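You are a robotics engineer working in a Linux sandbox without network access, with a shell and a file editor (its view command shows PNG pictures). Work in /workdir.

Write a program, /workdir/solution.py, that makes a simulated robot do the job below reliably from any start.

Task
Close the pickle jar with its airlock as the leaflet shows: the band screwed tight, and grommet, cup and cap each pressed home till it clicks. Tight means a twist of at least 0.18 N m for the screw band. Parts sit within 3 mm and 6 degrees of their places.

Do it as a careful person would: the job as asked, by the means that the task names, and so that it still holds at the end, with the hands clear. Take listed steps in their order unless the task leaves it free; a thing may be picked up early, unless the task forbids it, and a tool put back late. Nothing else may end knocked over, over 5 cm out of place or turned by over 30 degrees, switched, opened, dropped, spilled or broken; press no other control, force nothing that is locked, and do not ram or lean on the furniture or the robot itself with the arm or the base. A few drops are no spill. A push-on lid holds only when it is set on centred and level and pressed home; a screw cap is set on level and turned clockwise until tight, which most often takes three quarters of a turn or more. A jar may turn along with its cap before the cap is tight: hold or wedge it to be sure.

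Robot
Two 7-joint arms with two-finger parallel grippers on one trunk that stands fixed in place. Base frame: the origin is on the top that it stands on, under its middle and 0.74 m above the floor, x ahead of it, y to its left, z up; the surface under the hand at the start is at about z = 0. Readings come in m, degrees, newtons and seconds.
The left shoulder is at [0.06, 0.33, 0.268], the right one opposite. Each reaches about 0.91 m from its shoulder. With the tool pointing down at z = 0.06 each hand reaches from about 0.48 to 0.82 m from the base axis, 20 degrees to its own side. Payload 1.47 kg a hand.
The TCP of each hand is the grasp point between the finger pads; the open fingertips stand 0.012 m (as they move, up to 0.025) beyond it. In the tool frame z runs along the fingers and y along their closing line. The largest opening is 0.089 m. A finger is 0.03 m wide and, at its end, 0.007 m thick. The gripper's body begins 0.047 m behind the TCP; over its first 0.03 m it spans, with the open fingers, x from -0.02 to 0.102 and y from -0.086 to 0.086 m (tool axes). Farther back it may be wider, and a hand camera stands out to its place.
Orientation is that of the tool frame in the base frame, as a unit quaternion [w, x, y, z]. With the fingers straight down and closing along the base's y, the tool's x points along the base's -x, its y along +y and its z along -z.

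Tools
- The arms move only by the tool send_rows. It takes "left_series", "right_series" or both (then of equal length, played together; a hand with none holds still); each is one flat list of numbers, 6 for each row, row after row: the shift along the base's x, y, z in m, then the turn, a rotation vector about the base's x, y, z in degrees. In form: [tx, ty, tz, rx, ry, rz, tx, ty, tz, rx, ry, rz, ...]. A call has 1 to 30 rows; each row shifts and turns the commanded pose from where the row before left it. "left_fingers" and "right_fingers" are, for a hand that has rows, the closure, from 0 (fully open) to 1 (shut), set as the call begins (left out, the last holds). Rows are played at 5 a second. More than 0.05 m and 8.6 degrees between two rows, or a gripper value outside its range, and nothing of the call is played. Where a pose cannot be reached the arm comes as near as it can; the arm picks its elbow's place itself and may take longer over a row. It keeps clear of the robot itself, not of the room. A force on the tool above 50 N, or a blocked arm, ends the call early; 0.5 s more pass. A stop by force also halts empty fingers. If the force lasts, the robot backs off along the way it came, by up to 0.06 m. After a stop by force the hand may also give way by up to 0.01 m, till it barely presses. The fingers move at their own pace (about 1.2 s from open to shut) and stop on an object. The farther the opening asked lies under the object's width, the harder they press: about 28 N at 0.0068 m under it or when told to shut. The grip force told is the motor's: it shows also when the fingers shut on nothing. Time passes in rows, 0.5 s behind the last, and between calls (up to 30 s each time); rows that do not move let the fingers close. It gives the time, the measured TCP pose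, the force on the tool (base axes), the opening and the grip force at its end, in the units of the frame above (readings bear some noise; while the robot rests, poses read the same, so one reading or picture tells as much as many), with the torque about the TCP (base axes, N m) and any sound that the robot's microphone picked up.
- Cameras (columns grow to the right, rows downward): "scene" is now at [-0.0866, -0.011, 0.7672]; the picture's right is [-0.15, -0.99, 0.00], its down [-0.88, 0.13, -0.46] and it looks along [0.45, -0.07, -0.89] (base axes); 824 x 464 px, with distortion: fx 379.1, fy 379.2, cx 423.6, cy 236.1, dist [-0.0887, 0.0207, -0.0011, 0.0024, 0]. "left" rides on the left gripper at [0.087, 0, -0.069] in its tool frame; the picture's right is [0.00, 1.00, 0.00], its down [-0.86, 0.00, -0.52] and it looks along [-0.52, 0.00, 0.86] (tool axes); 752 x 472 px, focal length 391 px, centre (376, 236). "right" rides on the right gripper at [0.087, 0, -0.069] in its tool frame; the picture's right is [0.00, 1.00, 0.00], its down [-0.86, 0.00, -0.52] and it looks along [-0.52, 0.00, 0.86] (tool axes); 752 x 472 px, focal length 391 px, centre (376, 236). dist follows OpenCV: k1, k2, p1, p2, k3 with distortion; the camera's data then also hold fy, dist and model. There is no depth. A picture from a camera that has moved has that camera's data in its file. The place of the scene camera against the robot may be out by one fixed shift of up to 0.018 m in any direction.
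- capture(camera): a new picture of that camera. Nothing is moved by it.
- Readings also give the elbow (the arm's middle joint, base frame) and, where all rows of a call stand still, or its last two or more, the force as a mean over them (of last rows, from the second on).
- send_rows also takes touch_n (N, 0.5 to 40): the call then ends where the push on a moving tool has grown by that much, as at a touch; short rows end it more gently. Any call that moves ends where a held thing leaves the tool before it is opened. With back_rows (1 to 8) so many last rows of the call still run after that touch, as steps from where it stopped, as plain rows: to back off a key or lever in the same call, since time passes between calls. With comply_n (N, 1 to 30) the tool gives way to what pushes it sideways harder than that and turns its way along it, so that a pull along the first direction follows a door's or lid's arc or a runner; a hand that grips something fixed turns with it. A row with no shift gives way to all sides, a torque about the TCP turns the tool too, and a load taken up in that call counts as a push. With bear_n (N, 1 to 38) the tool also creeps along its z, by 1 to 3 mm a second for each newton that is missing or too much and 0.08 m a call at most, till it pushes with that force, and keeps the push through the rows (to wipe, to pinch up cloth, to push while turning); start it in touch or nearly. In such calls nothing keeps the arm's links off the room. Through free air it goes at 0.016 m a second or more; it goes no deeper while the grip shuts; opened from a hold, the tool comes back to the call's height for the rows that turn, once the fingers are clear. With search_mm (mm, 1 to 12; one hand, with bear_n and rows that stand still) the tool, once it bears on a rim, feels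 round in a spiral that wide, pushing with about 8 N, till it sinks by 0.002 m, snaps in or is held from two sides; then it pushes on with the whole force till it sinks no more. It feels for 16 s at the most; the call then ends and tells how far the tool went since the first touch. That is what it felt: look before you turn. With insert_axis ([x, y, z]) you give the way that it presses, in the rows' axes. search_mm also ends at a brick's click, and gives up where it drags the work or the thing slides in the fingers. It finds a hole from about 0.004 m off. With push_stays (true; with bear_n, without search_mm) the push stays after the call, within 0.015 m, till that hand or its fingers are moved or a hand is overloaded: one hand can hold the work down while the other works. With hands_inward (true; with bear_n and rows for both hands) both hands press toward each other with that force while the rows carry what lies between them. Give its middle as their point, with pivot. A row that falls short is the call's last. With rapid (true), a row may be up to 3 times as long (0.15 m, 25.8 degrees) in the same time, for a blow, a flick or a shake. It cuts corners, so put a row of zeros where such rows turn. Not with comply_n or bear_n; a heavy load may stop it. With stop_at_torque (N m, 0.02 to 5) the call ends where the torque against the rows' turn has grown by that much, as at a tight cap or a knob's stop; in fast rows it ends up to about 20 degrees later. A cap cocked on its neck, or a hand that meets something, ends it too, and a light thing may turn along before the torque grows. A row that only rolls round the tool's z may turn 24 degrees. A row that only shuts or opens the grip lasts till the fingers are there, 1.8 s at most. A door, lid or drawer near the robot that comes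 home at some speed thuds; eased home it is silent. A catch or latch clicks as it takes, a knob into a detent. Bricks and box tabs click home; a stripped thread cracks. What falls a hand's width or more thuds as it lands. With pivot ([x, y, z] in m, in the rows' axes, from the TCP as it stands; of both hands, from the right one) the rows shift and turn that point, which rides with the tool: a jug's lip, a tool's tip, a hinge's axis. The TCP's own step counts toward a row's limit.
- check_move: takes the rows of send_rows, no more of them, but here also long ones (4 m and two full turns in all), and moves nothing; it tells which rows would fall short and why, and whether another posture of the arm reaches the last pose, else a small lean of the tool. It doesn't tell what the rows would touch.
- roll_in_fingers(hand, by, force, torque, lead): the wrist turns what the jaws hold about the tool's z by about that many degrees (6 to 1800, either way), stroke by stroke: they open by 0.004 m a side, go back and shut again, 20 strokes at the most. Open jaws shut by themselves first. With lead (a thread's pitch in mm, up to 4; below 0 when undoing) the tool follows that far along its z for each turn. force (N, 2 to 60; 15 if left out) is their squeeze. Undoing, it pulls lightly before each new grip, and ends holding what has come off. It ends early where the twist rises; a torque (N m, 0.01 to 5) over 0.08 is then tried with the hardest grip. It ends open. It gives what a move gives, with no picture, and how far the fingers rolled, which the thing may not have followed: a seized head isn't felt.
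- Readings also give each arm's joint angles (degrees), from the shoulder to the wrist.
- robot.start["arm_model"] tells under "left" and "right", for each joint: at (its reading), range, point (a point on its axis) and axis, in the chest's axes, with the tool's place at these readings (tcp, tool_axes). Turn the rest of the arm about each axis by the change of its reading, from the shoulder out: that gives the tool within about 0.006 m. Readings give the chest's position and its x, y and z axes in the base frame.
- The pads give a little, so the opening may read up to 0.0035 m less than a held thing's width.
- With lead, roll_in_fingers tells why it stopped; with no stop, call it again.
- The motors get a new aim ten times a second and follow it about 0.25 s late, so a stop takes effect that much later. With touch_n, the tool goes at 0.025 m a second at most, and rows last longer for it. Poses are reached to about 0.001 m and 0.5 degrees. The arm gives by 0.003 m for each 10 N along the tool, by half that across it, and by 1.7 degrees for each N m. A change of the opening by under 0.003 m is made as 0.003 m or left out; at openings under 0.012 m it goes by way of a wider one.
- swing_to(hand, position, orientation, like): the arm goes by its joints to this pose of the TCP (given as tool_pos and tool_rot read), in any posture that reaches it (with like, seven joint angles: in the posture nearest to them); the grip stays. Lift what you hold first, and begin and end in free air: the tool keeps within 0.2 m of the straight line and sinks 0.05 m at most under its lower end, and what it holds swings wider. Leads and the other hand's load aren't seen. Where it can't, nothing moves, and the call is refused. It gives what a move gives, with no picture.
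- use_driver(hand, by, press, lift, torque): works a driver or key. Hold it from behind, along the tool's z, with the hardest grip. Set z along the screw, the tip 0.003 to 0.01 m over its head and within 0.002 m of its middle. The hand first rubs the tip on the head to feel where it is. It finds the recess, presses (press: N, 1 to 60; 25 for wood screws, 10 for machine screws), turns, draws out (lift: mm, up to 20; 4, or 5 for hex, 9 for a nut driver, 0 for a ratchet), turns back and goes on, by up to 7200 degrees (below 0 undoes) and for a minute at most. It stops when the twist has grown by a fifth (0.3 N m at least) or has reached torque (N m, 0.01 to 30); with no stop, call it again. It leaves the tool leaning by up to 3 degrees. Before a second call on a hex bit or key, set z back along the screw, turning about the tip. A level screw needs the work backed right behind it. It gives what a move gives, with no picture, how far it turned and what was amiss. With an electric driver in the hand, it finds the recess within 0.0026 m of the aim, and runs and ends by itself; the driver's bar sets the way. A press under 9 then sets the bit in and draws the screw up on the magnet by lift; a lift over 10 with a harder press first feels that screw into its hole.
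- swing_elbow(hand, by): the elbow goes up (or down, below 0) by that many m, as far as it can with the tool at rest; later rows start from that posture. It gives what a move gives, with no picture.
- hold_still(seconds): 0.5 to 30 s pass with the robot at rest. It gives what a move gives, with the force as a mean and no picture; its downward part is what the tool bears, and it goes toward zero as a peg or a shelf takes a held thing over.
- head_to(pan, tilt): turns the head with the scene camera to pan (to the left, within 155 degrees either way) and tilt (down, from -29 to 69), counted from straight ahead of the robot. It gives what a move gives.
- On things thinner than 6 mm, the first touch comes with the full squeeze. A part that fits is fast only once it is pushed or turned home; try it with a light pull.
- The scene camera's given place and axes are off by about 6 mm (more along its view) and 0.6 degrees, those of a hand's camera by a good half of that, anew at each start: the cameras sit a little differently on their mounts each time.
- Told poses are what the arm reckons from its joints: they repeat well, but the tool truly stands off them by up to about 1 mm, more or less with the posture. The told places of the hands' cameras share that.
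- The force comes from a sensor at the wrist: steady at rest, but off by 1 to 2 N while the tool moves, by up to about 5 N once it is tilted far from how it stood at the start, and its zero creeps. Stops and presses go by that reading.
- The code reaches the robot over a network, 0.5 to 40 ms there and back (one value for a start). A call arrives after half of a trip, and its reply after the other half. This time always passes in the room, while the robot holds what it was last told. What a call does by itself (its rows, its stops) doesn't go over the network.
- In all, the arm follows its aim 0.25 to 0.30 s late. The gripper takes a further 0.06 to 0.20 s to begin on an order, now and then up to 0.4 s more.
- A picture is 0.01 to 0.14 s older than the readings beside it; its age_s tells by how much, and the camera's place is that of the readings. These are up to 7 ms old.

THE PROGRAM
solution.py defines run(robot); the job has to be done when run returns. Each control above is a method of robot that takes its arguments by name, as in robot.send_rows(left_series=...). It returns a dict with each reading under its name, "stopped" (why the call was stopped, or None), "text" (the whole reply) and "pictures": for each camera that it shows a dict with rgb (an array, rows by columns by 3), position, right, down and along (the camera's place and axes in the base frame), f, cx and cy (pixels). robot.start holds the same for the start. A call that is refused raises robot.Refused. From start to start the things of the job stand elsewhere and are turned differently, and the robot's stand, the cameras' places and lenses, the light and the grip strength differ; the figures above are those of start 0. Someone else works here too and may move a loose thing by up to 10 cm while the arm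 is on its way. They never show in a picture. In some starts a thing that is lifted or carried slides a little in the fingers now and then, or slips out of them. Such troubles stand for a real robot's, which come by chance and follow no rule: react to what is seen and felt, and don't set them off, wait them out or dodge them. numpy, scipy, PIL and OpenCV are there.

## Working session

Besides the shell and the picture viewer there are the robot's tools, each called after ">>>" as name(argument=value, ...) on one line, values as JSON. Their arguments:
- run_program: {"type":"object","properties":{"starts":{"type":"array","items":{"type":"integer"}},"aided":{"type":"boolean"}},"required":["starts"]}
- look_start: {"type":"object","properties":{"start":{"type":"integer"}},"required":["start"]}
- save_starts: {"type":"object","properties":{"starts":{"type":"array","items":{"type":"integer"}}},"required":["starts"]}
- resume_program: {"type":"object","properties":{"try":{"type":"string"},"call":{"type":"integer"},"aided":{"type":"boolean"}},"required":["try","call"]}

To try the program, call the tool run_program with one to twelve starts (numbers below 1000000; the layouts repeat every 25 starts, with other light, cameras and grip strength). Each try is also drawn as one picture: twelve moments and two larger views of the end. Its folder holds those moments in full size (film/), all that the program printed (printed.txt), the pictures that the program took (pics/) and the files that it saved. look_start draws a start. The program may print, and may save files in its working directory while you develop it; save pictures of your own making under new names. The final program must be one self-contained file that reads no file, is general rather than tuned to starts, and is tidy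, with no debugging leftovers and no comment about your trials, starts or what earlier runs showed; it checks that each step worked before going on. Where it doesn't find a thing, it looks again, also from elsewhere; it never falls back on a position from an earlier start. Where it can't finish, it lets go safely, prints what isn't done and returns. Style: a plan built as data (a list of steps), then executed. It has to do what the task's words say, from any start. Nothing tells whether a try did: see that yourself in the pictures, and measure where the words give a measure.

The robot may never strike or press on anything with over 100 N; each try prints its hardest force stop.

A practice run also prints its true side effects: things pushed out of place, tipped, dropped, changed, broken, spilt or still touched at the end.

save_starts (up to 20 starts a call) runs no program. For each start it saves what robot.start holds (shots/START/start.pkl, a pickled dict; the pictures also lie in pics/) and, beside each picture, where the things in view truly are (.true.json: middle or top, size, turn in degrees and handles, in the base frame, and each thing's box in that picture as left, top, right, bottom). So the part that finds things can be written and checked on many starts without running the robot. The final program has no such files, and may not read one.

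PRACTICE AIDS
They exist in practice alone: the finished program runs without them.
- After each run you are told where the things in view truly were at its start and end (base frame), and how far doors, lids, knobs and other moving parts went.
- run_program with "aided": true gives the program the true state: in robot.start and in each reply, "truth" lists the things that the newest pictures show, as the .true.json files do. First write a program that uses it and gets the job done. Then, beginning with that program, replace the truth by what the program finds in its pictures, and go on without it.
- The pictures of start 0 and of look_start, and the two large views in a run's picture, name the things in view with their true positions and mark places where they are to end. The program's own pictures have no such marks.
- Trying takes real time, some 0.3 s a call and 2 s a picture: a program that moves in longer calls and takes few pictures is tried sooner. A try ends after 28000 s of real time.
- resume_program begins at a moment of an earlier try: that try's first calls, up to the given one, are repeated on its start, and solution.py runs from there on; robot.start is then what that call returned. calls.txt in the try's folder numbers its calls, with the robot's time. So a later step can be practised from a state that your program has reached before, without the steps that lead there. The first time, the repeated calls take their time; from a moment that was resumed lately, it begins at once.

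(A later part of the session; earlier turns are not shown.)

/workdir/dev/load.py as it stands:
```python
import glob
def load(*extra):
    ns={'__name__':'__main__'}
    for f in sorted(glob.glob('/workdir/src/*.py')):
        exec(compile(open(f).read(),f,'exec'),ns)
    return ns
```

```bash
cd /workdir && cat src/h_grasp.py; cat dev/hooks.py
```

```text
# ----------------------------------------------------------------------------------------------
# Choosing how to take a part, so that it can also be set on the jar
# ----------------------------------------------------------------------------------------------
HOVER = 0.055      # how far over its grasp the hand stops to look
LET_GO = 0.005     # how much the fingers open to let go
SPINS = range(0, 360, 15)
TILTS = np.arange(-180, 180, 5)
TILTED = about_y(np.radians(TILTS))


@dataclass
class Grasp:
    tool: Pose      # in the part's axes
    width: float
    cost: float
    firm: bool      # whether it will do for more than turning the part over


@dataclass
class Way:
    """How a hand comes to a loose part."""
    cost: float
    hand: str
    opening: float
    posture: np.ndarray   # to begin with
    goal: Pose            # the tool's


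@dataclass
class Pick(Way):
    grasp: Grasp


@dataclass
class Rake(Way):
    shift: np.ndarray


@lru_cache(None)
def grasps(part, lean):
    """Ways to hold a part with the fingers leaning from its axis by some degrees, the firmest first."""
    shape, R, found = part.shape, turn(EY, lean) @ TOOL_DOWN, {}
    for rank, (bottom, top, radius) in enumerate(part.grips):
        width, wall = 2 * radius * MM, np.outer(np.arange(bottom + .1, top, .2) * MM - shape.height / 2, UP)
        tip, balls = fingertip(width), hand_balls(width + 3 * MM)
        anchors = wall[::-30] if abs(lean) <= 90 else wall[::30]
        for anchor, aside, deep in product(anchors, (0, -6, 6, -11, 11, -12.5, 12.5, -13.5, 13.5), (2.5, 4, 3.2, 5.5, 7, 8.5, 10, 11.5, 14, 17)):
            tool = Pose(anchor - R @ [aside * MM, 0, tip - deep * MM], R)
            x, _, z = tool.to_local(wall).T
            inside = np.minimum.reduce([15.5 * MM - np.abs(x), 2.5 * (tip - z), z - tip + 30.5 * MM])
            touched, length = inside > 0, 0.2 * (inside > 2.5 * MM).sum()
            firm = length >= min(4.5, 0.55 * (top - bottom))
            key = (rank, firm, *np.round(tool.p / (1.2 * MM)))
            if 0.2 * touched.sum() < min(3, 0.8 * (top - bottom)) or key in found:
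                continue
            if (shape.distance(tool.to_world(balls[:, :3])) - balls[:, 3]).min() > 1.2 * MM:
                wanted = min(top - bottom, max(9, 0.33 * (top - bottom)))
                cost = 0.8 * rank + 2 * max(0, 1 - length / wanted) + 30 * abs(x[touched].mean())
                found[key] = Grasp(tool, width, cost + 3 * norm(wall[touched].mean(0) - shape.middle), firm)
    return sorted(found.values(), key=lambda grasp: grasp.cost)


@lru_cache
def stances(part):
    """For a part set on the table at each tilt: how high it then stands, what its coming to rest from there
    costs, how much of a fall would upset that rest, and by how many degrees the tilt may be off."""
    lifts = -(part.shape.hull @ TILTED[:, 2].T).min(0)
    heights, rest = lifts + TILTED[:, 2] @ part.shape.middle, np.arange(len(TILTS))
    for _ in TILTS:
        near = (rest + [[0], [-1], [1]]) % len(TILTS)
        rest = np.choose(heights[near].argmin(0), near)
    elsewhere = rest[:, None] != rest
    brink = elsewhere & ~(np.roll(elsewhere, 1, 1) & np.roll(elsewhere, -1, 1))
    barriers = np.maximum(np.where(brink, heights, np.inf).min(1) - heights[rest], 0.5 * MM)
    margins = np.where(elsewhere, np.abs((TILTS[:, None] - TILTS + 180) % 360 - 180), 180).min(1)
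    costs = ((np.abs(TILTS[rest]) - part.rests) / 50) ** 2 + 1.5 * (heights - heights[rest]) / barriers
    return lifts, costs + 0.3 * np.maximum(15 - margins, 0), barriers, margins


def releases(part, tool, width):
    """Costs, and poses of the tool over a spot of the table, for letting go of a part at each tilt."""
    (lifts, costs, barriers, margins), balls = stances(part), np.vstack([hand_balls(width + LET_GO), WRIST_BALL])
    fall = np.maximum(3 * MM - (tool.to_world(balls[:, :3]) @ TILTED[:, 2].T - balls[:, 3:]).min(0) - lifts, 0)
    costs = costs + 1.5 * fall / barriers + fall / 0.01 + 3 * (margins < 35) * np.minimum(fall / 0.002, 1)
    return [(costs[k], Pose((lifts[k] + fall[k] - MM) * UP, TILTED[k]) @ tool) for k in np.argsort(costs) if fall[k] < 0.03]


def way_off(tool):
    """The way along the pads that is nearest to straight up."""
    return unit(UP - tool.R[2, 1] * tool.R[:, 1])


class Planner:
    def __init__(self, arms):
        self.arms, self.rig, self.scene = arms, arms.rig, arms.scene
        self.tried = []   # where the tool has been sent to pick something up

    def fall(self, part, tool, width, grace=0.0):
        """How far above its seat a part must be let go for the fingers to stay off the jar; None if too far."""
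        balls = np.vstack([finger_balls(w) for w in np.linspace(part.squeeze * width, width + LET_GO, 2 + 3 * (part.squeeze < .5))]
                          + [BODY_BALLS])
        falls = np.arange(0, part.may_fall + grace + 1e-6, 0.4 * MM if part.may_fall < 0.005 else MM)
        points = (self.scene.on_jar(part.seat) @ tool).to_world(balls[:, :3]) + falls[:, None, None] * UP
        gaps = np.min([body.distance(points) - balls[:, 3] for body in self.scene.stack()], (0, 2))
        clear = np.flatnonzero(gaps < 0.9 * MM).max(initial=-1) + 1
        return falls[clear] if clear < len(falls) else None

    def ways_onto(self, hand, place, tool, rise, balls, spins=SPINS[::2]):
        """Cost, pose and first posture of the ways to bring a tool, given in a place's axes, down on that place."""
        space, found = self.arms.space(hand), []
        for spin in spins:
            goal = place.turned(turn(UP, spin)) @ tool
            way = space.way_down(goal, rise * UP, balls, self.rig.posture(hand))
            if way:
                found.append((way[0], goal, way[1]))
        return sorted(found, key=first)

    def placings(self, hand, part, tool, width, fall=0.0):
        balls = hand_balls(width + LET_GO)
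        return self.ways_onto(hand, self.scene.on_jar(part.seat + fall), tool, part.sinks - fall + 0.025, balls)

    def clear_grasps(self, part, pose, lean, handicap):
        """For each turn about a part's axis, the best grasp with room round it: cost, grasp, part's pose, opening."""
        poses = [level_crosswise(pose) @ Pose(np.zeros(3), turn(UP, spin)) for spin in SPINS]
        R = turn(EY, lean) @ TOOL_DOWN
        poses = [p for p in poses if (p.R @ R)[2, 2] < -0.25 and abs(p.R[2, 1]) < 0.6]
        if not poses:
            return []
        near = [body for body in self.scene.obstacles(part) if body.distance(pose.p) < 0.2]
        space = Space(self.arms.hand, [body.distance for body in near], PARKED)
        best = [(np.inf,)] * len(poses)
        rated = [(grasp.cost + extra, grasp) for grasp in grasps(part, lean) if (extra := handicap(grasp)) is not None]
        for rating, grasp in sorted(rated, key=first)[:250]:
            if all(rating >= entry[0] for entry in best):
                break
            tools = [p @ grasp.tool for p in poses]
            closed = finger_balls(part.squeeze * grasp.width)
            shut_gaps = space.gap(np.array([tool.to_world(closed[:, :3]) for tool in tools]), closed[:, 3])
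            for spare in (0.009, 0.005, 0.003) if shut_gaps.max() > 2 * MM else ():
                balls = hand_balls(grasp.width + 2 * spare)
                gaps = space.gap(np.array([tool.to_world(balls[:, :3]) for tool in tools]), balls[:, 3])
                for k, gap in enumerate(np.minimum(gaps, shut_gaps)):
                    cost = rating + 100 * max(0, 0.005 - gap) + 60 * (0.009 - spare)
                    if gap > 2 * MM and cost < best[k][0]:
                        best[k] = cost, grasp, poses[k], grasp.width + 2 * spare
        return [entry for entry in best if len(entry) > 1]

    def picks(self, part, pose, leans, handicap, sequel):
        """Ways to pick a part up, the best first.

        `handicap(grasp)` and `sequel(hand, grasp)` are the costs of what is to follow, or None if it can't.
        """
        def awkwardness(lean):
            return 1.5 * (lean != 0) + (lean / 64) ** 2 + (min(abs(abs(lean) - pose.tilt), 90) / 64) ** 2

        found, spaces = [], {hand: self.arms.space(hand) for hand in HANDS}
        for lean in sorted(leans, key=awkwardness):
            if found and awkwardness(lean) + 0.9 > min(pick.cost for pick in found):
                break
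            for cost, grasp, spun, opening in self.clear_grasps(part, pose, lean, handicap):
                tool = spun @ grasp.tool
                tries = sum(norm(old.p - tool.p) < 0.01 and norm(to_rotvec(old.R.T @ tool.R)) < 0.6 for old in self.tried)
                for hand, space in spaces.items() if tries < 3 else ():
                    way = space.way_down(tool, HOVER * way_off(tool), hand_balls(opening), self.rig.posture(hand), [.04] * 2)
                    after = sequel(hand, grasp) if way else None
                    if after is not None:
                        total = awkwardness(lean) + cost + 1.5 * tries + way[0] + after + 0.2 * (hand != self.arms.hand)
                        found.append(Pick(total, hand, opening, way[1], tool, grasp))
        return sorted(found, key=lambda pick: pick.cost)

    def picks_for_jar(self, part, pose):
        known = {}

        def handicap(grasp):
            fall = self.fall(part, grasp.tool, grasp.width) if grasp.firm else None
            return None if fall is None else 30 * fall

        def sequel(hand, grasp):
            key = hand, grasp.tool.R.tobytes()
            if key not in known:
                known[key] = self.placings(hand, part, grasp.tool, grasp.width, self.fall(part, grasp.tool, grasp.width))
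            return known[key][0][0] if known[key] else None

        return self.picks(part, pose, range(-90, 91, 15), handicap, sequel)

    def layings(self, hand, part, tool, width):
        """Cost, pose and first posture of ways to lay a part on a free spot, as nearly at rest as may be."""
        space, balls = self.arms.space(hand), hand_balls(width + LET_GO)
        spots = np.array(list(product(np.arange(0.14, 0.5, 0.02), np.arange(-0.5, 0.51, 0.02), [0.008])))
        room = np.min([body.distance(spots) for body in self.scene.obstacles(part)], 0)
        reach = np.array([norm((spots - SHOULDER[side])[:, :2]) for side in HANDS])
        merit, places = 20 * np.minimum(room, 0.09) - np.abs(reach - 0.38).max(0), []
        for _ in range(5):
            places.append(spots[merit.argmax()] * [1, 1, 0])
            merit[norm(spots - places[-1]) < 0.08] = -np.inf
        ranked = releases(part, tool, width)
        for _, held in ranked[:2] + ranked[2::4]:
            found = [way for place in places for way in self.ways_onto(hand, standing(place), held, 0.06, balls)
                     if space.tool_gap(way[1], balls) > 2 * MM]
            if found:
                return sorted(found, key=first)
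        return []

    def picks_for_table(self, part, pose):
        """Ways to pick up a part that can't go on the jar as it lies, so as to lay it down better."""
        def handicap(grasp):
            ranked = releases(part, grasp.tool, grasp.width)
            return ranked[0][0] if ranked else None

        return self.picks(part, pose, range(-165, 181, 15), handicap, lambda hand, grasp: 0.0)

    def in_the_way(self, part, pose):
        """The loose parts without which a part could be picked up, the nearest first."""
        loose = self.scene.loose
        for other in sorted(loose, key=lambda other: norm(loose[other].p - pose.p)):
            if other is not part and other in loose and norm(loose[other].p - pose.p) < 0.09:
                there = loose.pop(other)
                helps = self.picks_for_table(part, pose)
                loose[other] = there
                if helps:
                    yield other

    def ways_out(self, part, pose):
        """Shifts over the table that take a part to where it is less hemmed in, each with what it gains."""
        others, hull, found = self.scene.obstacles(part), Body(part.shape, pose).hull() + MM * UP, []
        weights = np.array([min(body.hull()[:, 2].max() / 0.1, 1) for body in others])
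        for bearing in range(0, 360, 15):
            shifts = np.outer(np.arange(0, 0.081, 0.01), heading(bearing))
            gaps = np.min([body.distance(hull + shifts[:, None]).min(1) for body in others], 0)
            free = (gaps > min(gaps[0], 0) - 2.5 * MM) & (np.abs((pose.p + shifts)[:, 0] - 0.3) < max(0.22, abs(pose.p[0] - 0.3) + MM))
            crowding = weights @ np.exp([-body.distance(pose.p + shifts) / 0.05 for body in others])
            gains = (1 - crowding / crowding[0]) * np.cumprod(free)
            if gains.max() > 0.05:
                found.append((gains.max(), shifts[gains.argmax()]))
        return sorted(found, key=first, reverse=True)

    def fingertip_places(self, part, pose, shift, turns):
        """Costs, places and turns of the tool from which its shut fingertips would take a part along a shift."""
        body, space, balls = Body(part.shape, pose), self.arms.space(without=part), hand_balls(0)
        points, tips = balls[:, :3] @ turns.transpose(0, 2, 1), balls[:, 2] > 0
        heights = points[:, tips, 2] - balls[tips, 3]
        lowest = np.exp((heights.min(1, keepdims=True) - heights) / MM)[..., None]
        toes = (points[:, tips] * lowest).sum(1) / lowest.sum(1) * [1, 1, 0] + heights.min(1)[:, None] * UP
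        bottom, top = np.percentile(body.hull()[:, 2], (0, 100))
        room = [space.gap(pose.p * [1, 1, 0] + top * UP + off * unit(shift) + points - toes[:, None], balls[:, 3]) for off in (-.03, .01)]
        for k in np.flatnonzero(np.max(room, 0) > 0)[:200]:
            tools = (pose.p * [1, 1, 0] - toes[k] + np.outer(np.arange(-0.056, 0.03, 0.002), unit(shift))
                     + np.linspace(bottom + 3 * MM, top - 3 * MM, 4)[:, None, None] * UP)
            gaps = (body.distance(tools[:, :, None] + points[k, tips]) - balls[tips, 3]).min(-1) - 1.6 * MM
            for i, j in np.argwhere((gaps[:, :-4] > 0) & (gaps[:, 1:-3] <= 0) & (gaps[:, 4:] < -2.5 * MM)):
                squareness = (gaps[i, j] - gaps[i, j + 2]) / 0.004
                yield 2 * turns[k, 2, 2] - 3 * squareness + 0.3 * i, Pose(tools[i, j], turns[k])

    def rakings(self, part, pose):
        """Ways to push or pull a part out of a tight spot with the shut fingertips, the best first."""
        space, balls, options, found = self.arms.space(without=part), hand_balls(0), [], []
        turns = Rotation.from_quat(self.arms.rng.normal(size=(14000, 4))).as_matrix()
        for gain, shift in self.ways_out(part, pose)[:6]:
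            for cost, start in self.fingertip_places(part, pose, shift, turns[turns[:, 2, 2] < -0.42]):
                gaps = space.gap(start.to_world(balls[:, :3]) + np.outer((0, .25, .5, 1), shift)[:, None], balls[:, 3])
                options += [(cost - 8 * gain * share + 300 * max(0, 0.006 - gap), start, share * shift)
                            for share, gap in ((1, gaps.min()), (0.5, gaps[:3].min())) if gap > 2 * MM]
        options.sort(key=first)
        for (cost, start, shift), hand in product(options[:40] + options[40::max(1, len(options) // 160)], HANDS):
            space = self.arms.space(hand)
            way = space.way_down(start, HOVER * unit(UP - start.axis), balls, self.rig.posture(hand), [.04] * 2)
            down = way and space.line(way[1], start, balls)
            if down and self.arms.space(hand, part).line(down[0], start.shifted(shift), balls):
                found.append(Rake(cost + way[0], hand, 0.0, way[1], start, shift))
                if len(found) == 12:
                    break
        return sorted(found, key=lambda rake: rake.cost)

    def sweep(self, hand, q, opening):
        """How far, up to 170 degrees, a hand can turn clockwise where it is."""
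        space, balls, pose = self.arms.space(hand), hand_balls(opening), tool_pose(hand, q)
        for angle in range(10, 180, 10):
            moved = space.line(q, pose.turned(turn(UP, -angle)), balls, 0.008)
            if not moved or not within_limits(moved[0], np.radians(6)):
                return angle - 10
            q = moved[0]
        return 170

    def strokes(self, hand, part, tool, opening):
        """Ways down on a part on the jar, those that leave most room for turning it first."""
        ways = self.ways_onto(hand, self.scene.on_jar(self.scene.mounted[part]), tool, 0.04, hand_balls(opening))
        sweeps = [self.sweep(hand, q, opening) for *_, q in ways]
        return sorted([(cost + 250 / sweep, goal, q) for (cost, goal, q), sweep in zip(ways, sweeps) if sweep > 50], key=first)
"""dev wrapper: runs src with logging"""
import sys,pickle,time,traceback,glob,os
sys.path.insert(0,'/workdir/dev')
import numpy as np,cv2
np.set_printoptions(precision=1,suppress=True,linewidth=170)
TN={'guard':'pickle guard','seal':'rubber seal','lid':'airlock lid','band':'screw band','grommet':'rubber grommet','cup':'airlock cup','bell':'floating bell','cap':'vented cap'}
def install(G):
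    LOG=[];S=dict(truth={},fresh={},job=None,tag='',calls=0,limit=1000,t0=time.process_time())
    norm=G['norm']
    def P(*a): 
        j=S['job'];print(f"[{S['calls']}|{j.rig.state['time_s']:.0f}]",*a,flush=True,file=OUT)
    OUT=open('log.txt','w');NOTE=[]
    def note(*a): P(*a);NOTE.append(f"[{S['calls']}] "+' '.join(map(str,a))[:150])
    G['print']=note
    def snapshot():
        j=S['job'];sc=j.scene;f=lambda p:p and (p.p,p.R);ld=j.arms.load
        return dict(jar=f(sc.jar),leaf=[(b.shape.half*2,*f(b.pose)) for b in sc.leaflet],boards=[(b.shape is G['BOARD'],*f(b.pose)) for b in sc.boards],loose={p.name:f(v) for p,v in sc.loose.items()},
            mounted={p.name:h for p,h in sc.mounted.items()},M={h:f(m[0]) for h,m in j.eyes.mounts.items()},casts=dict(j.eyes.casts),load=ld and (ld.part.name,f(ld.hold),ld.width,ld.closed))
    class Proxy:
        def __init__(s,r): s.r=r;s.start=r.start;s.Refused=r.Refused
        def __getattr__(s,n):
            f=getattr(s.r,n)
            def g(**k):
                try: r=f(**k)
                except s.r.Refused as e:
                    P('   refused',n,str(e)[:90]);raise
                S['calls']+=1
                if S['calls']>S['limit']: raise RuntimeError('call limit')
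                if n=='capture':
                    S['fresh']={t['name']:t for t in r.get('truth') or []};S['truth'].update(S['fresh'])
                    rig=S['job'].rig;pic=dict(r['pictures'][k['camera']]);pic['png']=cv2.imencode('.jpg',pic.pop('rgb'),[1,97,cv2.IMWRITE_JPEG_SAMPLING_FACTOR,cv2.IMWRITE_JPEG_SAMPLING_FACTOR_444])[1]
                    LOG.append(dict(tag=S['tag'],call=S['calls'],hand=k['camera'],pic=pic,read={a:b for a,b in rig.state.items() if a not in('pictures','text','truth','arm_model')},truth=r.get('truth'),state=snapshot()))
                elif n=='send_rows' and (r['stopped'] or r.get('heard') or 'bear_n' in k or 'bear_down' in S['tag']):
                    h=S['job'].hand
                    P('   rows',{a:b for a,b in k.items() if 'series' not in a and 'axis' not in a},'p',np.array(r[h+'_tool_pos'])*1000,'F',r[h+'_force'],'Mz',r[h+'_moment'][2],'w',r[h+'_width'],r.get('heard') or '',(r['stopped'] or '').split('; the comm')[0][-70:])
                elif r.get('heard') or r.get('stopped'): P('   ',n,r.get('heard'),r.get('stopped'))
                return r
            return g
    def err(name,pose,fresh=False):
        t=S['fresh' if fresh else 'truth'].get(TN.get(name,name))
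        if pose is None: return 'NONE'+(f" true {np.array(t['centre'])*1000} {t['tilt']}" if t else '')
        if t is None: return f'{pose.p*1000} tilt {pose.tilt:.0f}'
        return f"err {(pose.p-t['centre'])*1000} tilt {pose.tilt:.0f}/{t['tilt']}"
    def wrap(cls,name,after=None,before=None):
        f=getattr(G[cls],name)
        def g(self,*a,**k):
            old=S['tag'];S['tag']=old+'/'+name+''.join(':'+x.name for x in a if isinstance(x,G['Part']))
            try:
                if before: before(self,*a)
                t=time.process_time();r=f(self,*a,**k)
                S['dt']=time.process_time()-t
                if after: after(self,r,*a)
                return r
            finally: S['tag']=old
        setattr(G[cls],name,g);return f,g
    fits=[];fit0=G['fit']
    def fit(*a,**k):
        r=fit0(*a,**k);fits.append(r);del fits[:-8];return r
    G['fit']=fit
    def sup(k=-1): return f'sup {fits[k].support:.2f} n {fits[k].count}'
    i0=G['Job'].__init__
    def init(self,robot): S['job']=self;i0(self,robot)
    G['Job'].__init__=init
    def jar(sc): 
        t=S['truth'].get('pickle jar');return 'jar None' if sc.jar is None else f"jar {sc.jar.p[:2]*1000} sure {sc.jar_is_sure}"+(f" err {(sc.jar.p-t['centre'])[:2]*1000} yaw {t.get('yaw')}" if t else '')
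    wrap('Eyes','survey',lambda s,r,*a:P('survey',jar(s.scene),[p.name for p in G['PARTS'] if p not in s.scene.loose and p not in s.scene.mounted],len(s.scene.boards),{h:round(m[1],2) for h,m in s.mounts.items()}))
    wrap('Eyes','locate_jar',lambda s,r:P('locate_jar',jar(s.scene)))
    wrap('Eyes','locate',lambda s,r,p:P('LOCATE',p.name,r.p*1000,err(p.name,r)))
    wrap('Eyes','measure_hold',lambda s,r:P(' hold',r,err(s.arms.load.part.name,s.arms.pose()@s.arms.load.hold,True),'in tool',s.arms.load.hold.p*1000,sup(-6),'slid %.2f'%max(f.support for f in fits[-5:])))
    def picks(s,r,part,*a):
        if not r: return P(' NO PICKS')
        k=r[0]
        P(f" picks {len(r)} {S['dt']:.0f}s {k.hand} cost {k.cost:.1f} lean {G['angle_between'](k.grasp.tool.axis,-G['UP'])*np.sign(k.grasp.tool.R[2,0]):.0f} at",k.grasp.tool.p*1000,f'w {k.grasp.width:.3f} open {k.opening:.3f} q',np.degrees(k.posture).round())
    wrap('Planner','picks',picks)
    wrap('Planner','rakings',lambda s,r,*a:note('RAKE',len(r),*(r and (r[0].hand,r[0].shift*1000,r[0].goal.axis))))
    wrap('Job','let_go',lambda s,r,p:'lay_down' in S['tag'] and P(' laid',p.p*1000,'tilt %.0f'%p.tilt))
    wrap('Scene','refit',lambda s,r,part,*a:S['tag'].endswith('take:'+part.name+'/refit:'+part.name) and P(' hover',err(part.name,r,True),sup()))
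    wrap('Job','see_on_jar',lambda s,r,part:P(' see',part and part.name,r is not None,err(part.name if part else 'pickle jar',fits[-1].pose,True),'off',(fits[-1].pose.p-s.scene.on_jar(s.scene.mounted.get(part,part.seat) if part else .1283).p)*1000,sup(),'tower',sup(-2)))
    wrap('Scene','has_been_rearranged',lambda s,r,*a:r and note('REARRANGED'))
    wrap('Job','feel_to',lambda s,r,*a:P(' felt, left %.1f'%(r*1000)))
    def swung(s,r,hand,q,*a):
        if not r or np.abs(s.posture(hand)-q).max()>.5: P('   swing',r,'asked',np.degrees(q).round(),'got',np.degrees(s.posture(hand)).round())
    wrap('Rig','swing',swung)
    wrap('Arms','travel',lambda s,r,b:not r and P('   NO TRAVEL',np.degrees(s.posture()).round(),np.degrees(b).round()))
    wrap('Arms','glide',lambda s,r,g,*a:not r and norm(s.pose().p-g.p)>.0013 and P('   resid',(s.pose().p-g.p)*1000,np.degrees(s.posture()).round()))
    wrap('Job','tighten',lambda s,r,*a:P(' twist %.2f'%r))
    for n in('take','set_on','lay_down','bear_down'): wrap('Job',n)
    for n in('mount','press','screw','survey','check'):
        f,g=wrap('Job',n,before=lambda s,*a,n=n:P('==',n,*[x.name for x in a[:1]],'cpu %.0f'%(time.process_time()-S['t0'])))
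        for st in G['PLAN']:
            if st.action is f: st.action=g
    def run(robot,prepare=None):
        try:
            if prepare: prepare(G,S)
            G['run'](Proxy(robot))
        except Exception: traceback.print_exc(file=OUT);NOTE.append(traceback.format_exc()[-160:])
        finally:
            pickle.dump(LOG,open('log.pkl','wb'));OUT.close()
            print('\n'.join([n.replace('Setback while trying to ','') for n in NOTE if 'slipped' not in n and 'DROP' not in n and 'tight at' not in n][-4:]))
    return run
```

```bash
cd /workdir && for f in runs/04[17]_start*/log.txt; do echo -n "$(dirname $f | sed s/runs.//): "; awk '/== mount seal/{on=1} /== mount lid/{on=0} on' $f | grep -E "felt|thud|Setback|search" | sed -e 's/\[[0-9|]*\] *//' | cut -c1-60 | tr '\n' ';' ; echo; done
```

```text
041_start2000: felt, left 0.8;felt, left 5.6;
041_start2003: felt, left 0.6;felt, left 6.1;
041_start2006: felt, left 0.5;swing_to thud stopped (right hand): the held thing left the ;Setback while trying to set the seal on: the seal has slippe;felt, left 0.6;felt, left 5.1;
041_start2007: felt, left 0.4;felt, left 6.0;
041_start2009: felt, left 0.7;felt, left 5.8;
041_start2012: felt, left 0.4;felt, left 5.2;
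041_start2014: felt, left 0.7;felt, left 5.8;
041_start2015: felt, left 0.4;felt, left 2.0;felt, left 1.0;felt, left 6.2;
041_start2018: felt, left 0.8;felt, left 6.1;
041_start2019: felt, left 0.2;felt, left 6.2;
041_start2021: felt, left 0.5;felt, left 6.3;
041_start2023: felt, left 0.4;felt, left 6.3;
047_start2021: felt, left 0.8;felt, left 5.9;
047_start3000: felt, left 0.6;felt, left 6.0;
047_start3020: felt, left 0.4;felt, left 5.9;
047_start3028: felt, left 0.6;felt, left 5.5;
047_start3039: felt, left 0.6;felt, left 5.2;
047_start3045: felt, left 0.7;felt, left 0.6;felt, left 1.0;Setback while trying to set the seal on: the fingers missed ;felt, left 0.5;Setback while trying to set the seal on: the fingers missed ;felt, left 0.7;felt, left 7.3;rows {'right_fingers': 0.40382452193475826} p [ 270.8 -202. ;Setback while trying to set the seal on: the seal is not see;felt, left 1.0;felt, left 3.2;
047_start3054: felt, left 0.7;felt, left 5.8;
047_start3058: felt, left 0.8;felt, left 6.6;
047_start3067: felt, left 0.5;felt, left 5.7;
047_start3069: felt, left 1.0;felt, left 5.9;
047_start3071: felt, left 0.7;felt, left 5.5;
047_start3074: felt, left 0.3;felt, left 5.4;
```

```bash
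cd /workdir && awk '/== mount seal/{on=1} /== mount lid/{on=0} on' runs/047_start3045/log.txt | cut -c1-230
```

```text
[56|118] == mount seal cpu 30
[60|123] LOCATE seal [280.3 -43.1  12.5] err [-0.7 -1.1 -1.5] tilt 1/0
[60|123]  NO PICKS
[60|123]  picks 2 1s right cost 3.2 lean 15 at [15.9  0.  20.6] w 0.048 open 0.066 q [  41.   -7.    4.  133.   12.   64. -141.]
[64|135]  hover err [-1.4 -1.  -0.2] tilt 0/0 sup 0.79 n 245
[66|136]    resid [-0.1 -0.7 -1.1] [  41.    4.    5.  139.   14.   48. -145.]
[67|142]  felt, left 0.7
[70|146]  hold True err [-0.8 -0.1 -0.4] tilt 0/0 in tool [10.1  0.  23.9] sup 0.63 n 256 slid 0.66
[74|151]    rows {'touch_n': 3.5} p [394.6 200.   27. ] F [0.5, -0.1, -0.2] Mz -0.01 w 0.0224  30 (right hand): the force on the tool changed by as much as was asked
[75|159]  felt, left 0.6
[77|162]  laid [380.4 200.    5.3] tilt 5
[77|162] == mount seal cpu 35
[81|167] LOCATE seal [381.2 198.5   3.7] err [-0.8 -0.5 -0.3] tilt 0/0
[81|167]  picks 46 1s right cost 1.2 lean 0 at [ 0.   0.  24.1] w 0.048 open 0.066 q [59. 32. -0. 84.  0. 64. 29.]
[85|176]  hover err [-0.1 -0.3 -0.2] tilt 0/0 sup 0.71 n 261
[88|184]  felt, left 1.0
[90|188] Setback while trying to set the seal on: the fingers missed the seal
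[92|190] == mount seal cpu 38
[96|194] LOCATE seal [384.4 195.    3.7] err [-0.6  0.  -0.3] tilt 0/0
[96|194]  picks 44 1s right cost 1.3 lean 0 at [ 0.   0.  24.1] w 0.048 open 0.066 q [ 56.  32.   3.  84.  -2.  64. -76.]
[99|202]  hover err [-1.1  0.2 -0.2] tilt 0/0 sup 0.72 n 255
[101|209]  felt, left 0.5
[103|212] Setback while trying to set the seal on: the fingers missed the seal
[105|215] == mount seal cpu 42
[117|232] LOCATE seal [448.3 156.1   3.6] err [-0.7 -0.9 -0.4] tilt 0/0
[117|232]  picks 8 1s right cost 2.2 lean 0 at [-11.    0.   24.1] w 0.048 open 0.066 q [ 53.  33.  -0.  82.   0.  65. -83.]
[120|242]  hover err [-1.   0.1 -0.2] tilt 0/0 sup 0.73 n 253
[122|248]  felt, left 0.7
[125|252]  hold True err [-1.4 -0.2  0.1] tilt 0/0 in tool [-11.8  -0.2  23.9] sup 0.52 n 213 slid 0.52
[133|264]  see None True err [-0.7 -0.3 57.6] tilt 0/0 off [ 0.  -0.  -0.6] sup 0.75 n 608 tower sup 0.62 n 894
[135|266]  hold True err [-0.5  0.8  0. ] tilt 0/0 in tool [-11.8  -0.2  24. ] sup 0.54 n 216 slid 0.54
[137|268]    rows {'touch_n': 3.5} p [ 270.8 -202.1  166.8] F [0.0, -0.1, 0.2] Mz -0.01 w 0.0227  11 (right hand): the force on the tool changed by as much as was asked
[138|270]    rows {'touch_n': 3.5} p [ 270.9 -201.9  166.6] F [0.0, 0.1, 0.0] Mz -0.01 w 0.0227   4 (right hand): the force on the tool changed by as much as was asked
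[138|272]  felt, left 7.3
[139|272]    rows {'right_fingers': 0.40382452193475826} p [ 270.8 -202.   166.3] F [0.6, -0.1, -0.3] Mz 0.01 w 0.0524 thud 
[145|280]    resid [-0.3  0.6  1.1] [ 24. -60.  -7. 167.  -6.  73. -90.]
[146|280]  see seal False err [ 18.3 438.4 117.3] tilt 3/29 off [ 0.   1.6 -8.7] sup 0.26 n 404 tower sup 0.36 n 1027
[146|280] Setback while trying to set the seal on: the seal is not seen on its seat
[146|280] == mount seal cpu 50
[172|323] survey jar [ 274.7 -212.8] sure True err [-1.3 -0.8] yaw -98.0 [] 3 {'left': 0.92, 'right': 0.92}
[183|358] LOCATE seal [ 257.1 -648.3   11. ] err [ 0.1  0.7 -2. ] tilt 29/29
[183|358]  picks 10 1s right cost 3.0 lean -15 at [ 5.4  0.  26.3] w 0.048 open 0.066 q [-66.  20.  -3. 104.  17.  97.  29.]
[187|368]  hover err [ 0.2  1.5 -1.4] tilt 29/29 sup 0.62 n 278
[189|375]  felt, left 1.0
[192|379]  hold True err [ 0.2  0.6 -0.1] tilt 29/29 in tool [10.7 -0.  24.4] sup 0.50 n 243 slid 0.53
[200|388]  see None True err [-0.7 -0.6 57.5] tilt 0/0 off [-0.   0.1 -0.7] sup 0.72 n 635 tower sup 0.63 n 881
[202|390]  hold True err [-0.9 -0.1 -0.9] tilt 0/0 in tool [10.8  0.  24.5] sup 0.56 n 233 slid 0.55
[204|392]    rows {'touch_n': 3.5} p [ 271.4 -212.3  165.2] F [0.2, 0.2, -0.4] Mz 0.02 w 0.0224  13 (right hand): the force on the tool changed by as much as was asked
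[205|395]    rows {'touch_n': 3.5} p [ 271.5 -212.3  165.2] F [0.3, 0.2, -0.5] Mz 0.02 w 0.0224   3 (right hand): the force on the tool changed by as much as was asked
[205|396]  felt, left 3.2
[211|401]  see seal True err [-0.5 -0.1 -0.9] tilt 0/0 off [-0.1 -0.  -0.9] sup 0.64 n 539 tower sup 0.45 n 953
```

```bash
cd /workdir && ls -d runs/0[34]*_start* | wc -l; grep -h -o "Setback while trying to .*" runs/03[3-9]_start*/log.txt runs/04[17]_start*/log.txt | sed -e 's/Setback while trying to //' | cut -c1-110 | sort | uniq -c | sort -rn
```

```text
94
     26 set the seal on: no hand can get at the seal
     15 set the bell on: the right hand fell short: None
     14 set the guard on: no hand can get at the guard
     14 set the grommet on: no hand can get at the grommet
     13 set the seal on: the seal has slipped out of the fingers
     13 set the cap on: no hand can get at the cap
     12 set the cup on: the cup has slipped out of the fingers
     11 set the guard on: the guard has slipped out of the fingers
      9 set the lid on: the lid has slipped out of the fingers
      9 set the cap on: the cap has slipped out of the fingers
      8 set the cup on: there is no view of the jar's top
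      8 set the cup on: the cup is not to be seen
      8 set the bell on: the bell has slipped out of the fingers
      7 set the seal on: the fingers missed the seal
      7 set the lid on: the lid is not to be seen
      7 set the grommet on: there is no place to lay the grommet
      7 set the cup on: no hand can get at the cup
      7 set the band on: the band has slipped out of the fingers
      6 set the lid on: no hand can get at the lid
      6 set the grommet on: the grommet has slipped out of the fingers
      6 set the bell on: the bell does not go down on its seat
      5 set the seal on: the seal is not to be seen
      5 set the cap on: the right hand fell short: stopped in row 2 (right hand): the force on the tool passed its lim
      4 set the guard on: the guard is no longer where it was
      4 set the grommet on: the grommet is not to be seen
      4 set the cap on: the right hand fell short: stopped in row 1 (right hand): the force on the tool passed its lim
      3 set the lid on: the fingers missed the lid
      3 set the grommet on: the fingers missed the grommet
      3 set the bell on: the left hand fell short: None
      2 set the seal on: there is no view of the jar's top
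      2 set the seal on: the right hand fell short: None
      2 set the lid on: the lid is no longer where it was
      2 set the guard on: the right arm has no room for a straight move
      2 set the guard on: the guard can't go on the jar as it is held
      2 set the grommet on: the fingers met something beside the grommet
      2 set the cap on: the seat of the cap is not where it was
      2 set the cap on: the right arm was stopped on its way: stopped (right hand): the force on the tool passed its l
      1 set the seal on: the seal is not seen on its seat
      1 set the seal on: the right arm was stopped on its way: stopped (right hand): the arm was blocked (arm near the
      1 set the lid on: the fingers met something beside the lid
      1 set the guard on: the left arm finds no way to its rest
      1 set the guard on: the guard is not seen on its seat
      1 set the guard on: the guard does not go down on its seat
      1 set the grommet on: the left arm has no room for a straight move
      1 set the grommet on: the grommet has slid in the fingers
      1 set the grommet on: the grommet can't go on the jar as it is held
      1 set the cup on: the seat of the cup is not where it was
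      1 set the cup on: the fingers met something beside the cup
      1 set the cup on: the cup is not seen on its seat
      1 set the cap on: the right arm was stopped on its way: stopped (right hand): the held thing left the tool; the 
      1 set the cap on: the cap is not seen on its seat
      1 set the bell on: the fingers missed the bell
      1 set the bell on: the bell can't go on the jar as it is held
      1 set the bell on: no hand can get at the bell
      1 set the band on: the band is no longer where it was
      1 press the grommet home: the grommet is not seen on its seat
      1 press the cup home: the right hand fell short: stopped in row 5 (right hand): the held thing left the tool; th
      1 press the cup home: the left hand fell short: stopped in row 6 (left hand): the held thing left the tool; the 
```

```bash
cd /workdir && for f in runs/03[3-9]_start*/log.txt runs/04[017]_start*/log.txt; do awk -v f=$f '/== mount seal/{on=1} /== mount (lid|guard|band)/{on=0} on && /picks [0-9]/{p=$0} on && /felt/{ if(p!=""){fl=$NF; print f, p, "left", fl; p=""}} on&&/missed/{print "   ^^^ MISSED"} on&&/thud/{print "   ^^^ thud"}' $f; done | sed -e 's/runs.//; s/.log.txt//; s/\[[0-9|]*\] *picks [0-9]* [0-9]*s//; s/ q \[.*\]//' | cut -c1-120
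```

```text
033_start0  right cost 1.1 lean 0 at [ 0.   0.  24.1] w 0.048 open 0.066 left 0.3
033_start1  left cost 3.2 lean 0 at [ 0.   0.  24.1] w 0.048 open 0.066 left 0.2
033_start3  right cost 1.2 lean 0 at [ 0.   0.  24.1] w 0.048 open 0.066 left 1.0
033_start4  right cost 1.1 lean 0 at [ 0.   0.  24.1] w 0.048 open 0.066 left 0.6
035_start10  right cost 1.1 lean 0 at [ 0.   0.  24.1] w 0.048 open 0.066 left 0.8
035_start11  right cost 1.4 lean 0 at [ 0.   0.  24.1] w 0.048 open 0.066 left 0.5
035_start11  right cost 6.3 lean -90 at [-20.4   0.   14.8] w 0.048 open 0.066 left 0.5
035_start12  right cost 4.2 lean -15 at [ 5.4  0.  26.3] w 0.048 open 0.066 left 0.2
035_start13  right cost 1.1 lean 0 at [ 0.   0.  24.1] w 0.048 open 0.066 left 0.7
035_start14  right cost 1.3 lean 0 at [ 0.   0.  24.1] w 0.048 open 0.066 left 0.1
035_start15  right cost 3.9 lean -15 at [ 5.4  0.  26.3] w 0.048 open 0.066 left 0.6
035_start16  right cost 1.4 lean 0 at [ 0.   0.  24.1] w 0.048 open 0.066 left 0.4
035_start5  left cost 1.4 lean 0 at [ 0.   0.  24.1] w 0.048 open 0.066 left 0.6
035_start6  right cost 1.2 lean 0 at [ 0.   0.  24.1] w 0.048 open 0.066 left 1.0
035_start7  right cost 1.2 lean 0 at [ 0.   0.  24.1] w 0.048 open 0.066 left 0.2
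035_start8  right cost 1.2 lean 0 at [ 0.   0.  24.1] w 0.048 open 0.066 left 0.5
   ^^^ MISSED
035_start8  right cost 1.1 lean 0 at [ 0.   0.  24.1] w 0.048 open 0.066 left 0.4
035_start9  right cost 1.2 lean 0 at [ 0.   0.  24.1] w 0.048 open 0.066 left 0.2
036_start11  right cost 1.4 lean 0 at [ 0.   0.  24.1] w 0.048 open 0.066 left 0.9
036_start14  right cost 1.3 lean 0 at [ 0.   0.  24.1] w 0.048 open 0.066 left 0.4
036_start16  right cost 1.3 lean 0 at [ 0.   0.  24.1] w 0.048 open 0.066 left 0.8
036_start17  right cost 1.2 lean 0 at [ 0.   0.  24.1] w 0.048 open 0.066 left 0.9
   ^^^ MISSED
036_start17  right cost 1.2 lean 0 at [ 0.   0.  24.1] w 0.048 open 0.066 left 1.1
036_start18  right cost 1.1 lean 0 at [ 0.   0.  24.1] w 0.048 open 0.066 left 1.0
036_start19  right cost 1.3 lean 0 at [ 0.   0.  24.1] w 0.048 open 0.066 left 0.5
036_start2  right cost 1.1 lean 0 at [ 0.   0.  24.1] w 0.048 open 0.066 left 0.4
036_start20  right cost 1.1 lean 0 at [ 0.   0.  24.1] w 0.048 open 0.066 left 1.0
036_start21  right cost 1.2 lean 0 at [ 0.   0.  24.1] w 0.048 open 0.066 left 0.6
036_start22  right cost 1.2 lean 0 at [ 0.   0.  24.1] w 0.048 open 0.066 left 0.1
036_start23  right cost 4.1 lean -15 at [ 5.4  0.  26.3] w 0.048 open 0.066 left 0.9
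036_start24  left cost 1.8 lean 0 at [ 0.   0.  24.1] w 0.048 open 0.066 left 0.8
037_start1000  left cost 1.2 lean 0 at [ 0.   0.  24.1] w 0.048 open 0.066 left 0.8
   ^^^ thud
037_start1001  left cost 3.4 lean 0 at [ 0.   0.  24.1] w 0.048 open 0.066 left 0.7
   ^^^ thud
037_start1003  right cost 1.2 lean 0 at [ 0.   0.  24.1] w 0.048 open 0.066 left 0.8
037_start1004  right cost 1.1 lean 0 at [ 0.   0.  24.1] w 0.048 open 0.066 left 0.4
037_start1007  right cost 1.3 lean 0 at [ 0.   0.  24.1] w 0.048 open 0.066 left 0.9
   ^^^ thud
037_start1007  right cost 1.7 lean 0 at [ 0.   0.  24.1] w 0.048 open 0.066 left 0.9
037_start1009  right cost 1.2 lean 0 at [ 0.   0.  24.1] w 0.048 open 0.066 left 0.4
037_start1009  right cost 0.1 lean 0 at [ 0.   0.  23.3] w 0.023 open 0.041 left 0.7
037_start1009  left cost 3.1 lean -60 at [-12.2   0.   16.9] w 0.038 open 0.056 left 0.3
037_start1014  right cost 1.3 lean 0 at [ 0.   0.  24.1] w 0.048 open 0.066 left 0.9
037_start1018  right cost 1.2 lean 0 at [ 0.   0.  24.1] w 0.048 open 0.066 left 0.2
037_start1020  right cost 1.1 lean 0 at [ 0.   0.  24.1] w 0.048 open 0.066 left 0.3
   ^^^ thud
037_start1022  right cost 1.1 lean 0 at [ 0.   0.  24.1] w 0.048 open 0.066 left 1.0
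038_start1000  right cost 1.2 lean 0 at [ 0.   0.  24.1] w 0.048 open 0.066 left 0.2
   ^^^ thud
038_start1000  right cost 16.9 lean -135 at [ -5.6  -0.  -28.5] w 0.039 open 0.057 left 0.8
   ^^^ MISSED
038_start1000  right cost 15.5 lean -135 at [ -6.1   0.  -20.1] w 0.048 open 0.066 left 0.7
038_start1000  right cost 1.1 lean 0 at [ 0.   0.  24.1] w 0.048 open 0.066 left 0.5
038_start1001  left cost 3.4 lean 0 at [ 0.   0.  24.1] w 0.048 open 0.066 left 0.6
038_start1004  right cost 1.2 lean 0 at [ 0.   0.  24.1] w 0.048 open 0.066 left 0.3
038_start1006  right cost 1.2 lean 0 at [ 0.   0.  24.1] w 0.048 open 0.066 left 0.6
   ^^^ MISSED
038_start1006  left cost 1.1 lean 0 at [ 0.   0.  24.1] w 0.048 open 0.066 left 0.7
038_start1006  left cost 2.4 lean 0 at [ 0.   0.  24.1] w 0.048 open 0.066 left 0.4
038_start1007  right cost 1.1 lean 0 at [ 0.   0.  24.1] w 0.048 open 0.066 left 0.6
   ^^^ thud
038_start1007  right cost 12.3 lean 135 at [  5.6  -0.  -28.5] w 0.039 open 0.057 left 0.5
038_start1007  right cost 16.7 lean 150 at [ -0.9  -0.  -29.1] w 0.039 open 0.057 left 0.7
038_start1007  right cost 16.5 lean 150 at [ -0.9  -0.  -29.1] w 0.039 open 0.057 left 0.5
038_start1007  right cost 6.8 lean 60 at [10.9  0.  25.6] w 0.048 open 0.066 left 0.8
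038_start1007  left cost 16.6 lean 150 at [ -0.9  -0.  -29.1] w 0.039 open 0.057 left 0.4
038_start1007  left cost 16.5 lean 150 at [ -0.9  -0.  -29.1] w 0.039 open 0.057 left 0.1
   ^^^ MISSED
038_start1007  left cost 16.6 lean 150 at [ -0.9  -0.  -29.1] w 0.039 open 0.057 left 0.7
038_start1007  left cost 16.4 lean 150 at [ -0.9  -0.  -29.1] w 0.039 open 0.057 left 0.7
038_start1007  left cost 16.6 lean 150 at [ -0.9  -0.  -29.1] w 0.039 open 0.057 left 0.5
038_start1007  left cost 16.5 lean 150 at [ -0.9  -0.  -29.1] w 0.039 open 0.057 left 0.9
038_start1009  left cost 1.2 lean 0 at [ 0.   0.  24.1] w 0.048 open 0.066 left 0.4
038_start1014  right cost 1.1 lean 0 at [ 0.   0.  24.1] w 0.048 open 0.066 left 0.6
038_start1018  right cost 1.2 lean 0 at [ 0.   0.  24.1] w 0.048 open 0.066 left 0.5
038_start1020  right cost 1.1 lean 0 at [ 0.   0.  24.1] w 0.048 open 0.066 left 0.6
038_start1021  right cost 1.2 lean 0 at [ 0.   0.  24.1] w 0.048 open 0.066 left 1.0
038_start1022  right cost 1.2 lean 0 at [ 0.   0.  24.1] w 0.048 open 0.066 left 0.3
038_start1022  right cost 6.4 lean 60 at [10.9  0.  25.6] w 0.048 open 0.066 left 0.4
038_start1022  right cost 1.1 lean 0 at [ 0.   0.  24.1] w 0.048 open 0.066 left 0.7
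041_start2000  right cost 1.1 lean 0 at [ 0.   0.  24.1] w 0.048 open 0.066 left 0.8
041_start2003  right cost 1.1 lean 0 at [ 0.   0.  24.1] w 0.048 open 0.066 left 0.6
041_start2006  right cost 1.2 lean 0 at [ 0.   0.  24.1] w 0.048 open 0.066 left 0.5
   ^^^ thud
041_start2006  right cost 1.2 lean 0 at [ 0.   0.  24.1] w 0.048 open 0.066 left 0.6
041_start2007  right cost 1.2 lean 0 at [ 0.   0.  24.1] w 0.048 open 0.066 left 0.4
041_start2009  right cost 1.1 lean 0 at [ 0.   0.  24.1] w 0.048 open 0.066 left 0.7
041_start2012  right cost 4.0 lean -15 at [ 5.4  0.  26.3] w 0.048 open 0.066 left 0.4
041_start2014  right cost 1.2 lean 0 at [ 0.   0.  24.1] w 0.048 open 0.066 left 0.7
041_start2015  left cost 3.8 lean -30 at [ 0.6  0.  27.6] w 0.048 open 0.066 left 0.4
041_start2015  left cost 1.2 lean 0 at [ 0.   0.  24.1] w 0.048 open 0.066 left 1.0
041_start2018  right cost 1.2 lean 0 at [ 0.   0.  24.1] w 0.048 open 0.066 left 0.8
041_start2019  right cost 1.2 lean 0 at [ 0.   0.  24.1] w 0.048 open 0.066 left 0.2
041_start2021  right cost 0.9 lean 0 at [ 0.   0.  24.1] w 0.048 open 0.066 left 0.5
041_start2023  right cost 3.2 lean 0 at [-12.5   0.   24.1] w 0.048 open 0.066 left 0.4
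047_start2021  right cost 1.1 lean 0 at [ 0.   0.  24.1] w 0.048 open 0.066 left 0.8
047_start3000  right cost 1.1 lean 0 at [ 0.   0.  24.1] w 0.048 open 0.066 left 0.6
047_start3020  right cost 1.1 lean 0 at [ 0.   0.  24.1] w 0.048 open 0.066 left 0.4
047_start3028  right cost 1.2 lean 0 at [ 0.   0.  24.1] w 0.048 open 0.066 left 0.6
047_start3039  right cost 1.2 lean 0 at [ 0.   0.  24.1] w 0.048 open 0.066 left 0.6
047_start3045  right cost 3.2 lean 15 at [15.9  0.  20.6] w 0.048 open 0.066 left 0.7
047_start3045  right cost 1.2 lean 0 at [ 0.   0.  24.1] w 0.048 open 0.066 left 1.0
   ^^^ MISSED
047_start3045  right cost 1.3 lean 0 at [ 0.   0.  24.1] w 0.048 open 0.066 left 0.5
   ^^^ MISSED
047_start3045  right cost 2.2 lean 0 at [-11.    0.   24.1] w 0.048 open 0.066 left 0.7
   ^^^ thud
047_start3045  right cost 3.0 lean -15 at [ 5.4  0.  26.3] w 0.048 open 0.066 left 1.0
047_start3054  right cost 1.1 lean 0 at [ 0.   0.  24.1] w 0.048 open 0.066 left 0.7
047_start3058  right cost 1.1 lean 0 at [ 0.   0.  24.1] w 0.048 open 0.066 left 0.8
047_start3067  right cost 1.2 lean 0 at [ 0.   0.  24.1] w 0.048 open 0.066 left 0.5
047_start3069  right cost 1.3 lean 0 at [ 0.   0.  24.1] w 0.048 open 0.066 left 1.0
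047_start3071  right cost 1.1 lean 0 at [ 0.   0.  24.1] w 0.048 open 0.066 left 0.7
047_start3074  right cost 1.2 lean 0 at [ 0.   0.  24.1] w 0.048 open 0.066 left 0.3
```

```bash
cd /workdir && sed -n 128,146p runs/047_start3045/calls.txt | cut -c1-200; cat dev/ex.py | head -60; cat dev/solution_dev.py
```

```text
128 258.6 s swing_to
129 260.3 s swing_to
130 261.8 s send_rows
131 261.8 s capture
132 263.5 s send_rows
133 263.5 s capture
134 265.8 s send_rows
135 265.8 s capture
136 267.6 s send_rows
137 270.3 s send_rows
138 271.6 s send_rows
139 273.1 s send_rows
140 273.9 s send_rows
141 276.0 s send_rows
142 276.7 s send_rows
143 276.8 s capture
144 279.1 s send_rows
145 279.9 s send_rows
146 279.9 s capture
import sys,os,time,pickle
import numpy as np
from kin import *
class Ex:
    def __init__(s,robot):
        s.r=robot;s.last=dict(robot.start);s.log=[]
    def up(s,r):
        s.last.update({k:v for k,v in r.items() if k!='pictures'});return r
    def q(s,h): return np.radians(s.last[h+'_joint angles'])
    def pose(s,h): return np.array(s.last[h+'_tool_pos']),mat(s.last[h+'_tool_rot'])
    def brief(s,h):
        L=s.last
        return f"t={L['time_s']} p={L[h+'_tool_pos']} F={L[h+'_force']} M={L[h+'_moment']} w={L[h+'_width']} g={L[h+'_gripper_force']} q={L[h+'_joint angles']} stop={L['stopped']}"
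    def extra(s,r):
        return ' | '.join(l for l in r['text'].split('\n') if not l.startswith(('time_s','left_','right_','chest','head pan','left joints allow','right joints allow')))
    def line(s,h,p,R,step=.04,**kw):
        p0,Ra=s.pose(h)
        rv=np.degrees(Rot.from_matrix(R@Ra.T).as_rotvec());d=np.array(p)-p0
        n=min(30,int(max(np.linalg.norm(d)/step,np.linalg.norm(rv)/8))+1)
        r=s.up(s.r.send_rows(**{h+'_series':[float(v) for v in np.r_[d,rv]/n]*n},**kw))
        print('line',h,np.round(p,4),s.brief(h),s.extra(r));return r
    def grip(s,h,w):
        r=s.up(s.r.send_rows(**{h+'_series':[0.]*6,h+'_fingers':float(np.clip(1-w/.0889,0,1))}))
        print('grip',h,w,s.brief(h),s.extra(r));return r
    def swingq(s,h,q):
        p,R,_,_=fk(h,q)
        try:
            r=s.up(s.r.swing_to(hand=h,position=[float(v) for v in p],orientation=quat(R),like=[float(v) for v in np.degrees(q)]))
            print('swing',h,np.round(p,4),np.round(np.degrees(q),1),s.brief(h),s.extra(r));return r
        except s.r.Refused as e:
            print('REFUSED',h,np.round(p,4),np.round(np.degrees(q),1),e)
    def swing(s,h,p,R,q0=None):
        q=ik(h,np.array(p),R,s.q(h) if q0 is None else np.radians(q0))
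        if q is None: print('no ik',h,p);return
        return s.swingq(h,q)
    def cap(s,h,tag=''):
        r=s.r.capture(camera=h)
        s.log.append(dict(tag=tag,hand=h,pic=r['pictures'][h],read={k:v for k,v in s.last.items() if k not in('pictures','text','truth','arm_model')},truth=r.get('truth')))
        return r['pictures'][h]
    def save(s): pickle.dump(s.log,open('log.pkl','wb'))
def cam_look(eye,target,toolx):
    """tool pose with camera at eye looking at target"""
    a=np.array(target,float)-eye;a/=np.linalg.norm(a)
    up=np.array(toolx,float);up-=a*(up@a);up/=np.linalg.norm(up)
    Rc=np.c_[np.cross(-up,a),-up,a]
    C=np.c_[[0,1,0],[-.855,0,-.518],[-.518,0,.855]]
    R=Rot.from_matrix(Rc@C.T).as_matrix()
    return eye-R@CAMP,R
import kin2
def best_q(h,p,R,q0,wnear=.3):
    Q=kin2.ikall(h,np.array(p,float),R)
    if not len(Q): return Q
    F=kin2.frames(h,Q)
    m=np.minimum(Q-kin2.LO,kin2.HI-Q)
    c=wnear*np.abs(Q-q0).sum(1)+(np.maximum(0,.3-m)**2).sum(1)*20-F[2][0][:,2]*5+np.maximum(0,Q[:,3]-2.8)*10
    return Q[np.argsort(c)]
def goto(e,h,p,R):
    Q=best_q(h,p,R,e.q(h));tried=[]
    for q in Q:
        if any(np.abs(q-t).max()<.4 for t in tried): continue
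import sys
sys.path.insert(0,'/workdir/dev')
from load import load
import hooks
run=hooks.install(load())
```

```bash
cd /workdir && cat > solution.py <<'E'
import numpy as np
def run(robot):
    h='right'
    def show(tag,r):
        c=robot.capture(camera=h)
        t={x['name']:x for x in c.get('truth') or []}
        print(tag,r[h+'_tool_pos'],r[h+'_force'],r[h+'_width'],r[h+'_gripper_force'],r.get('heard'),[(n[:8],np.round(np.array(t[n]['centre'])*1000,1).tolist(),t[n].get('tilt')) for n in('rubber seal','pickle jar') if n in t])
    show('start',robot.start)
    print(robot.start[h+'_tool_rot'])
    for w in (.028,.034,.040,.044,.048,.053):
        show(w,robot.send_rows(right_series=[0.]*6,right_fingers=1-w/.0889))
E
```

```text
(no output)
```

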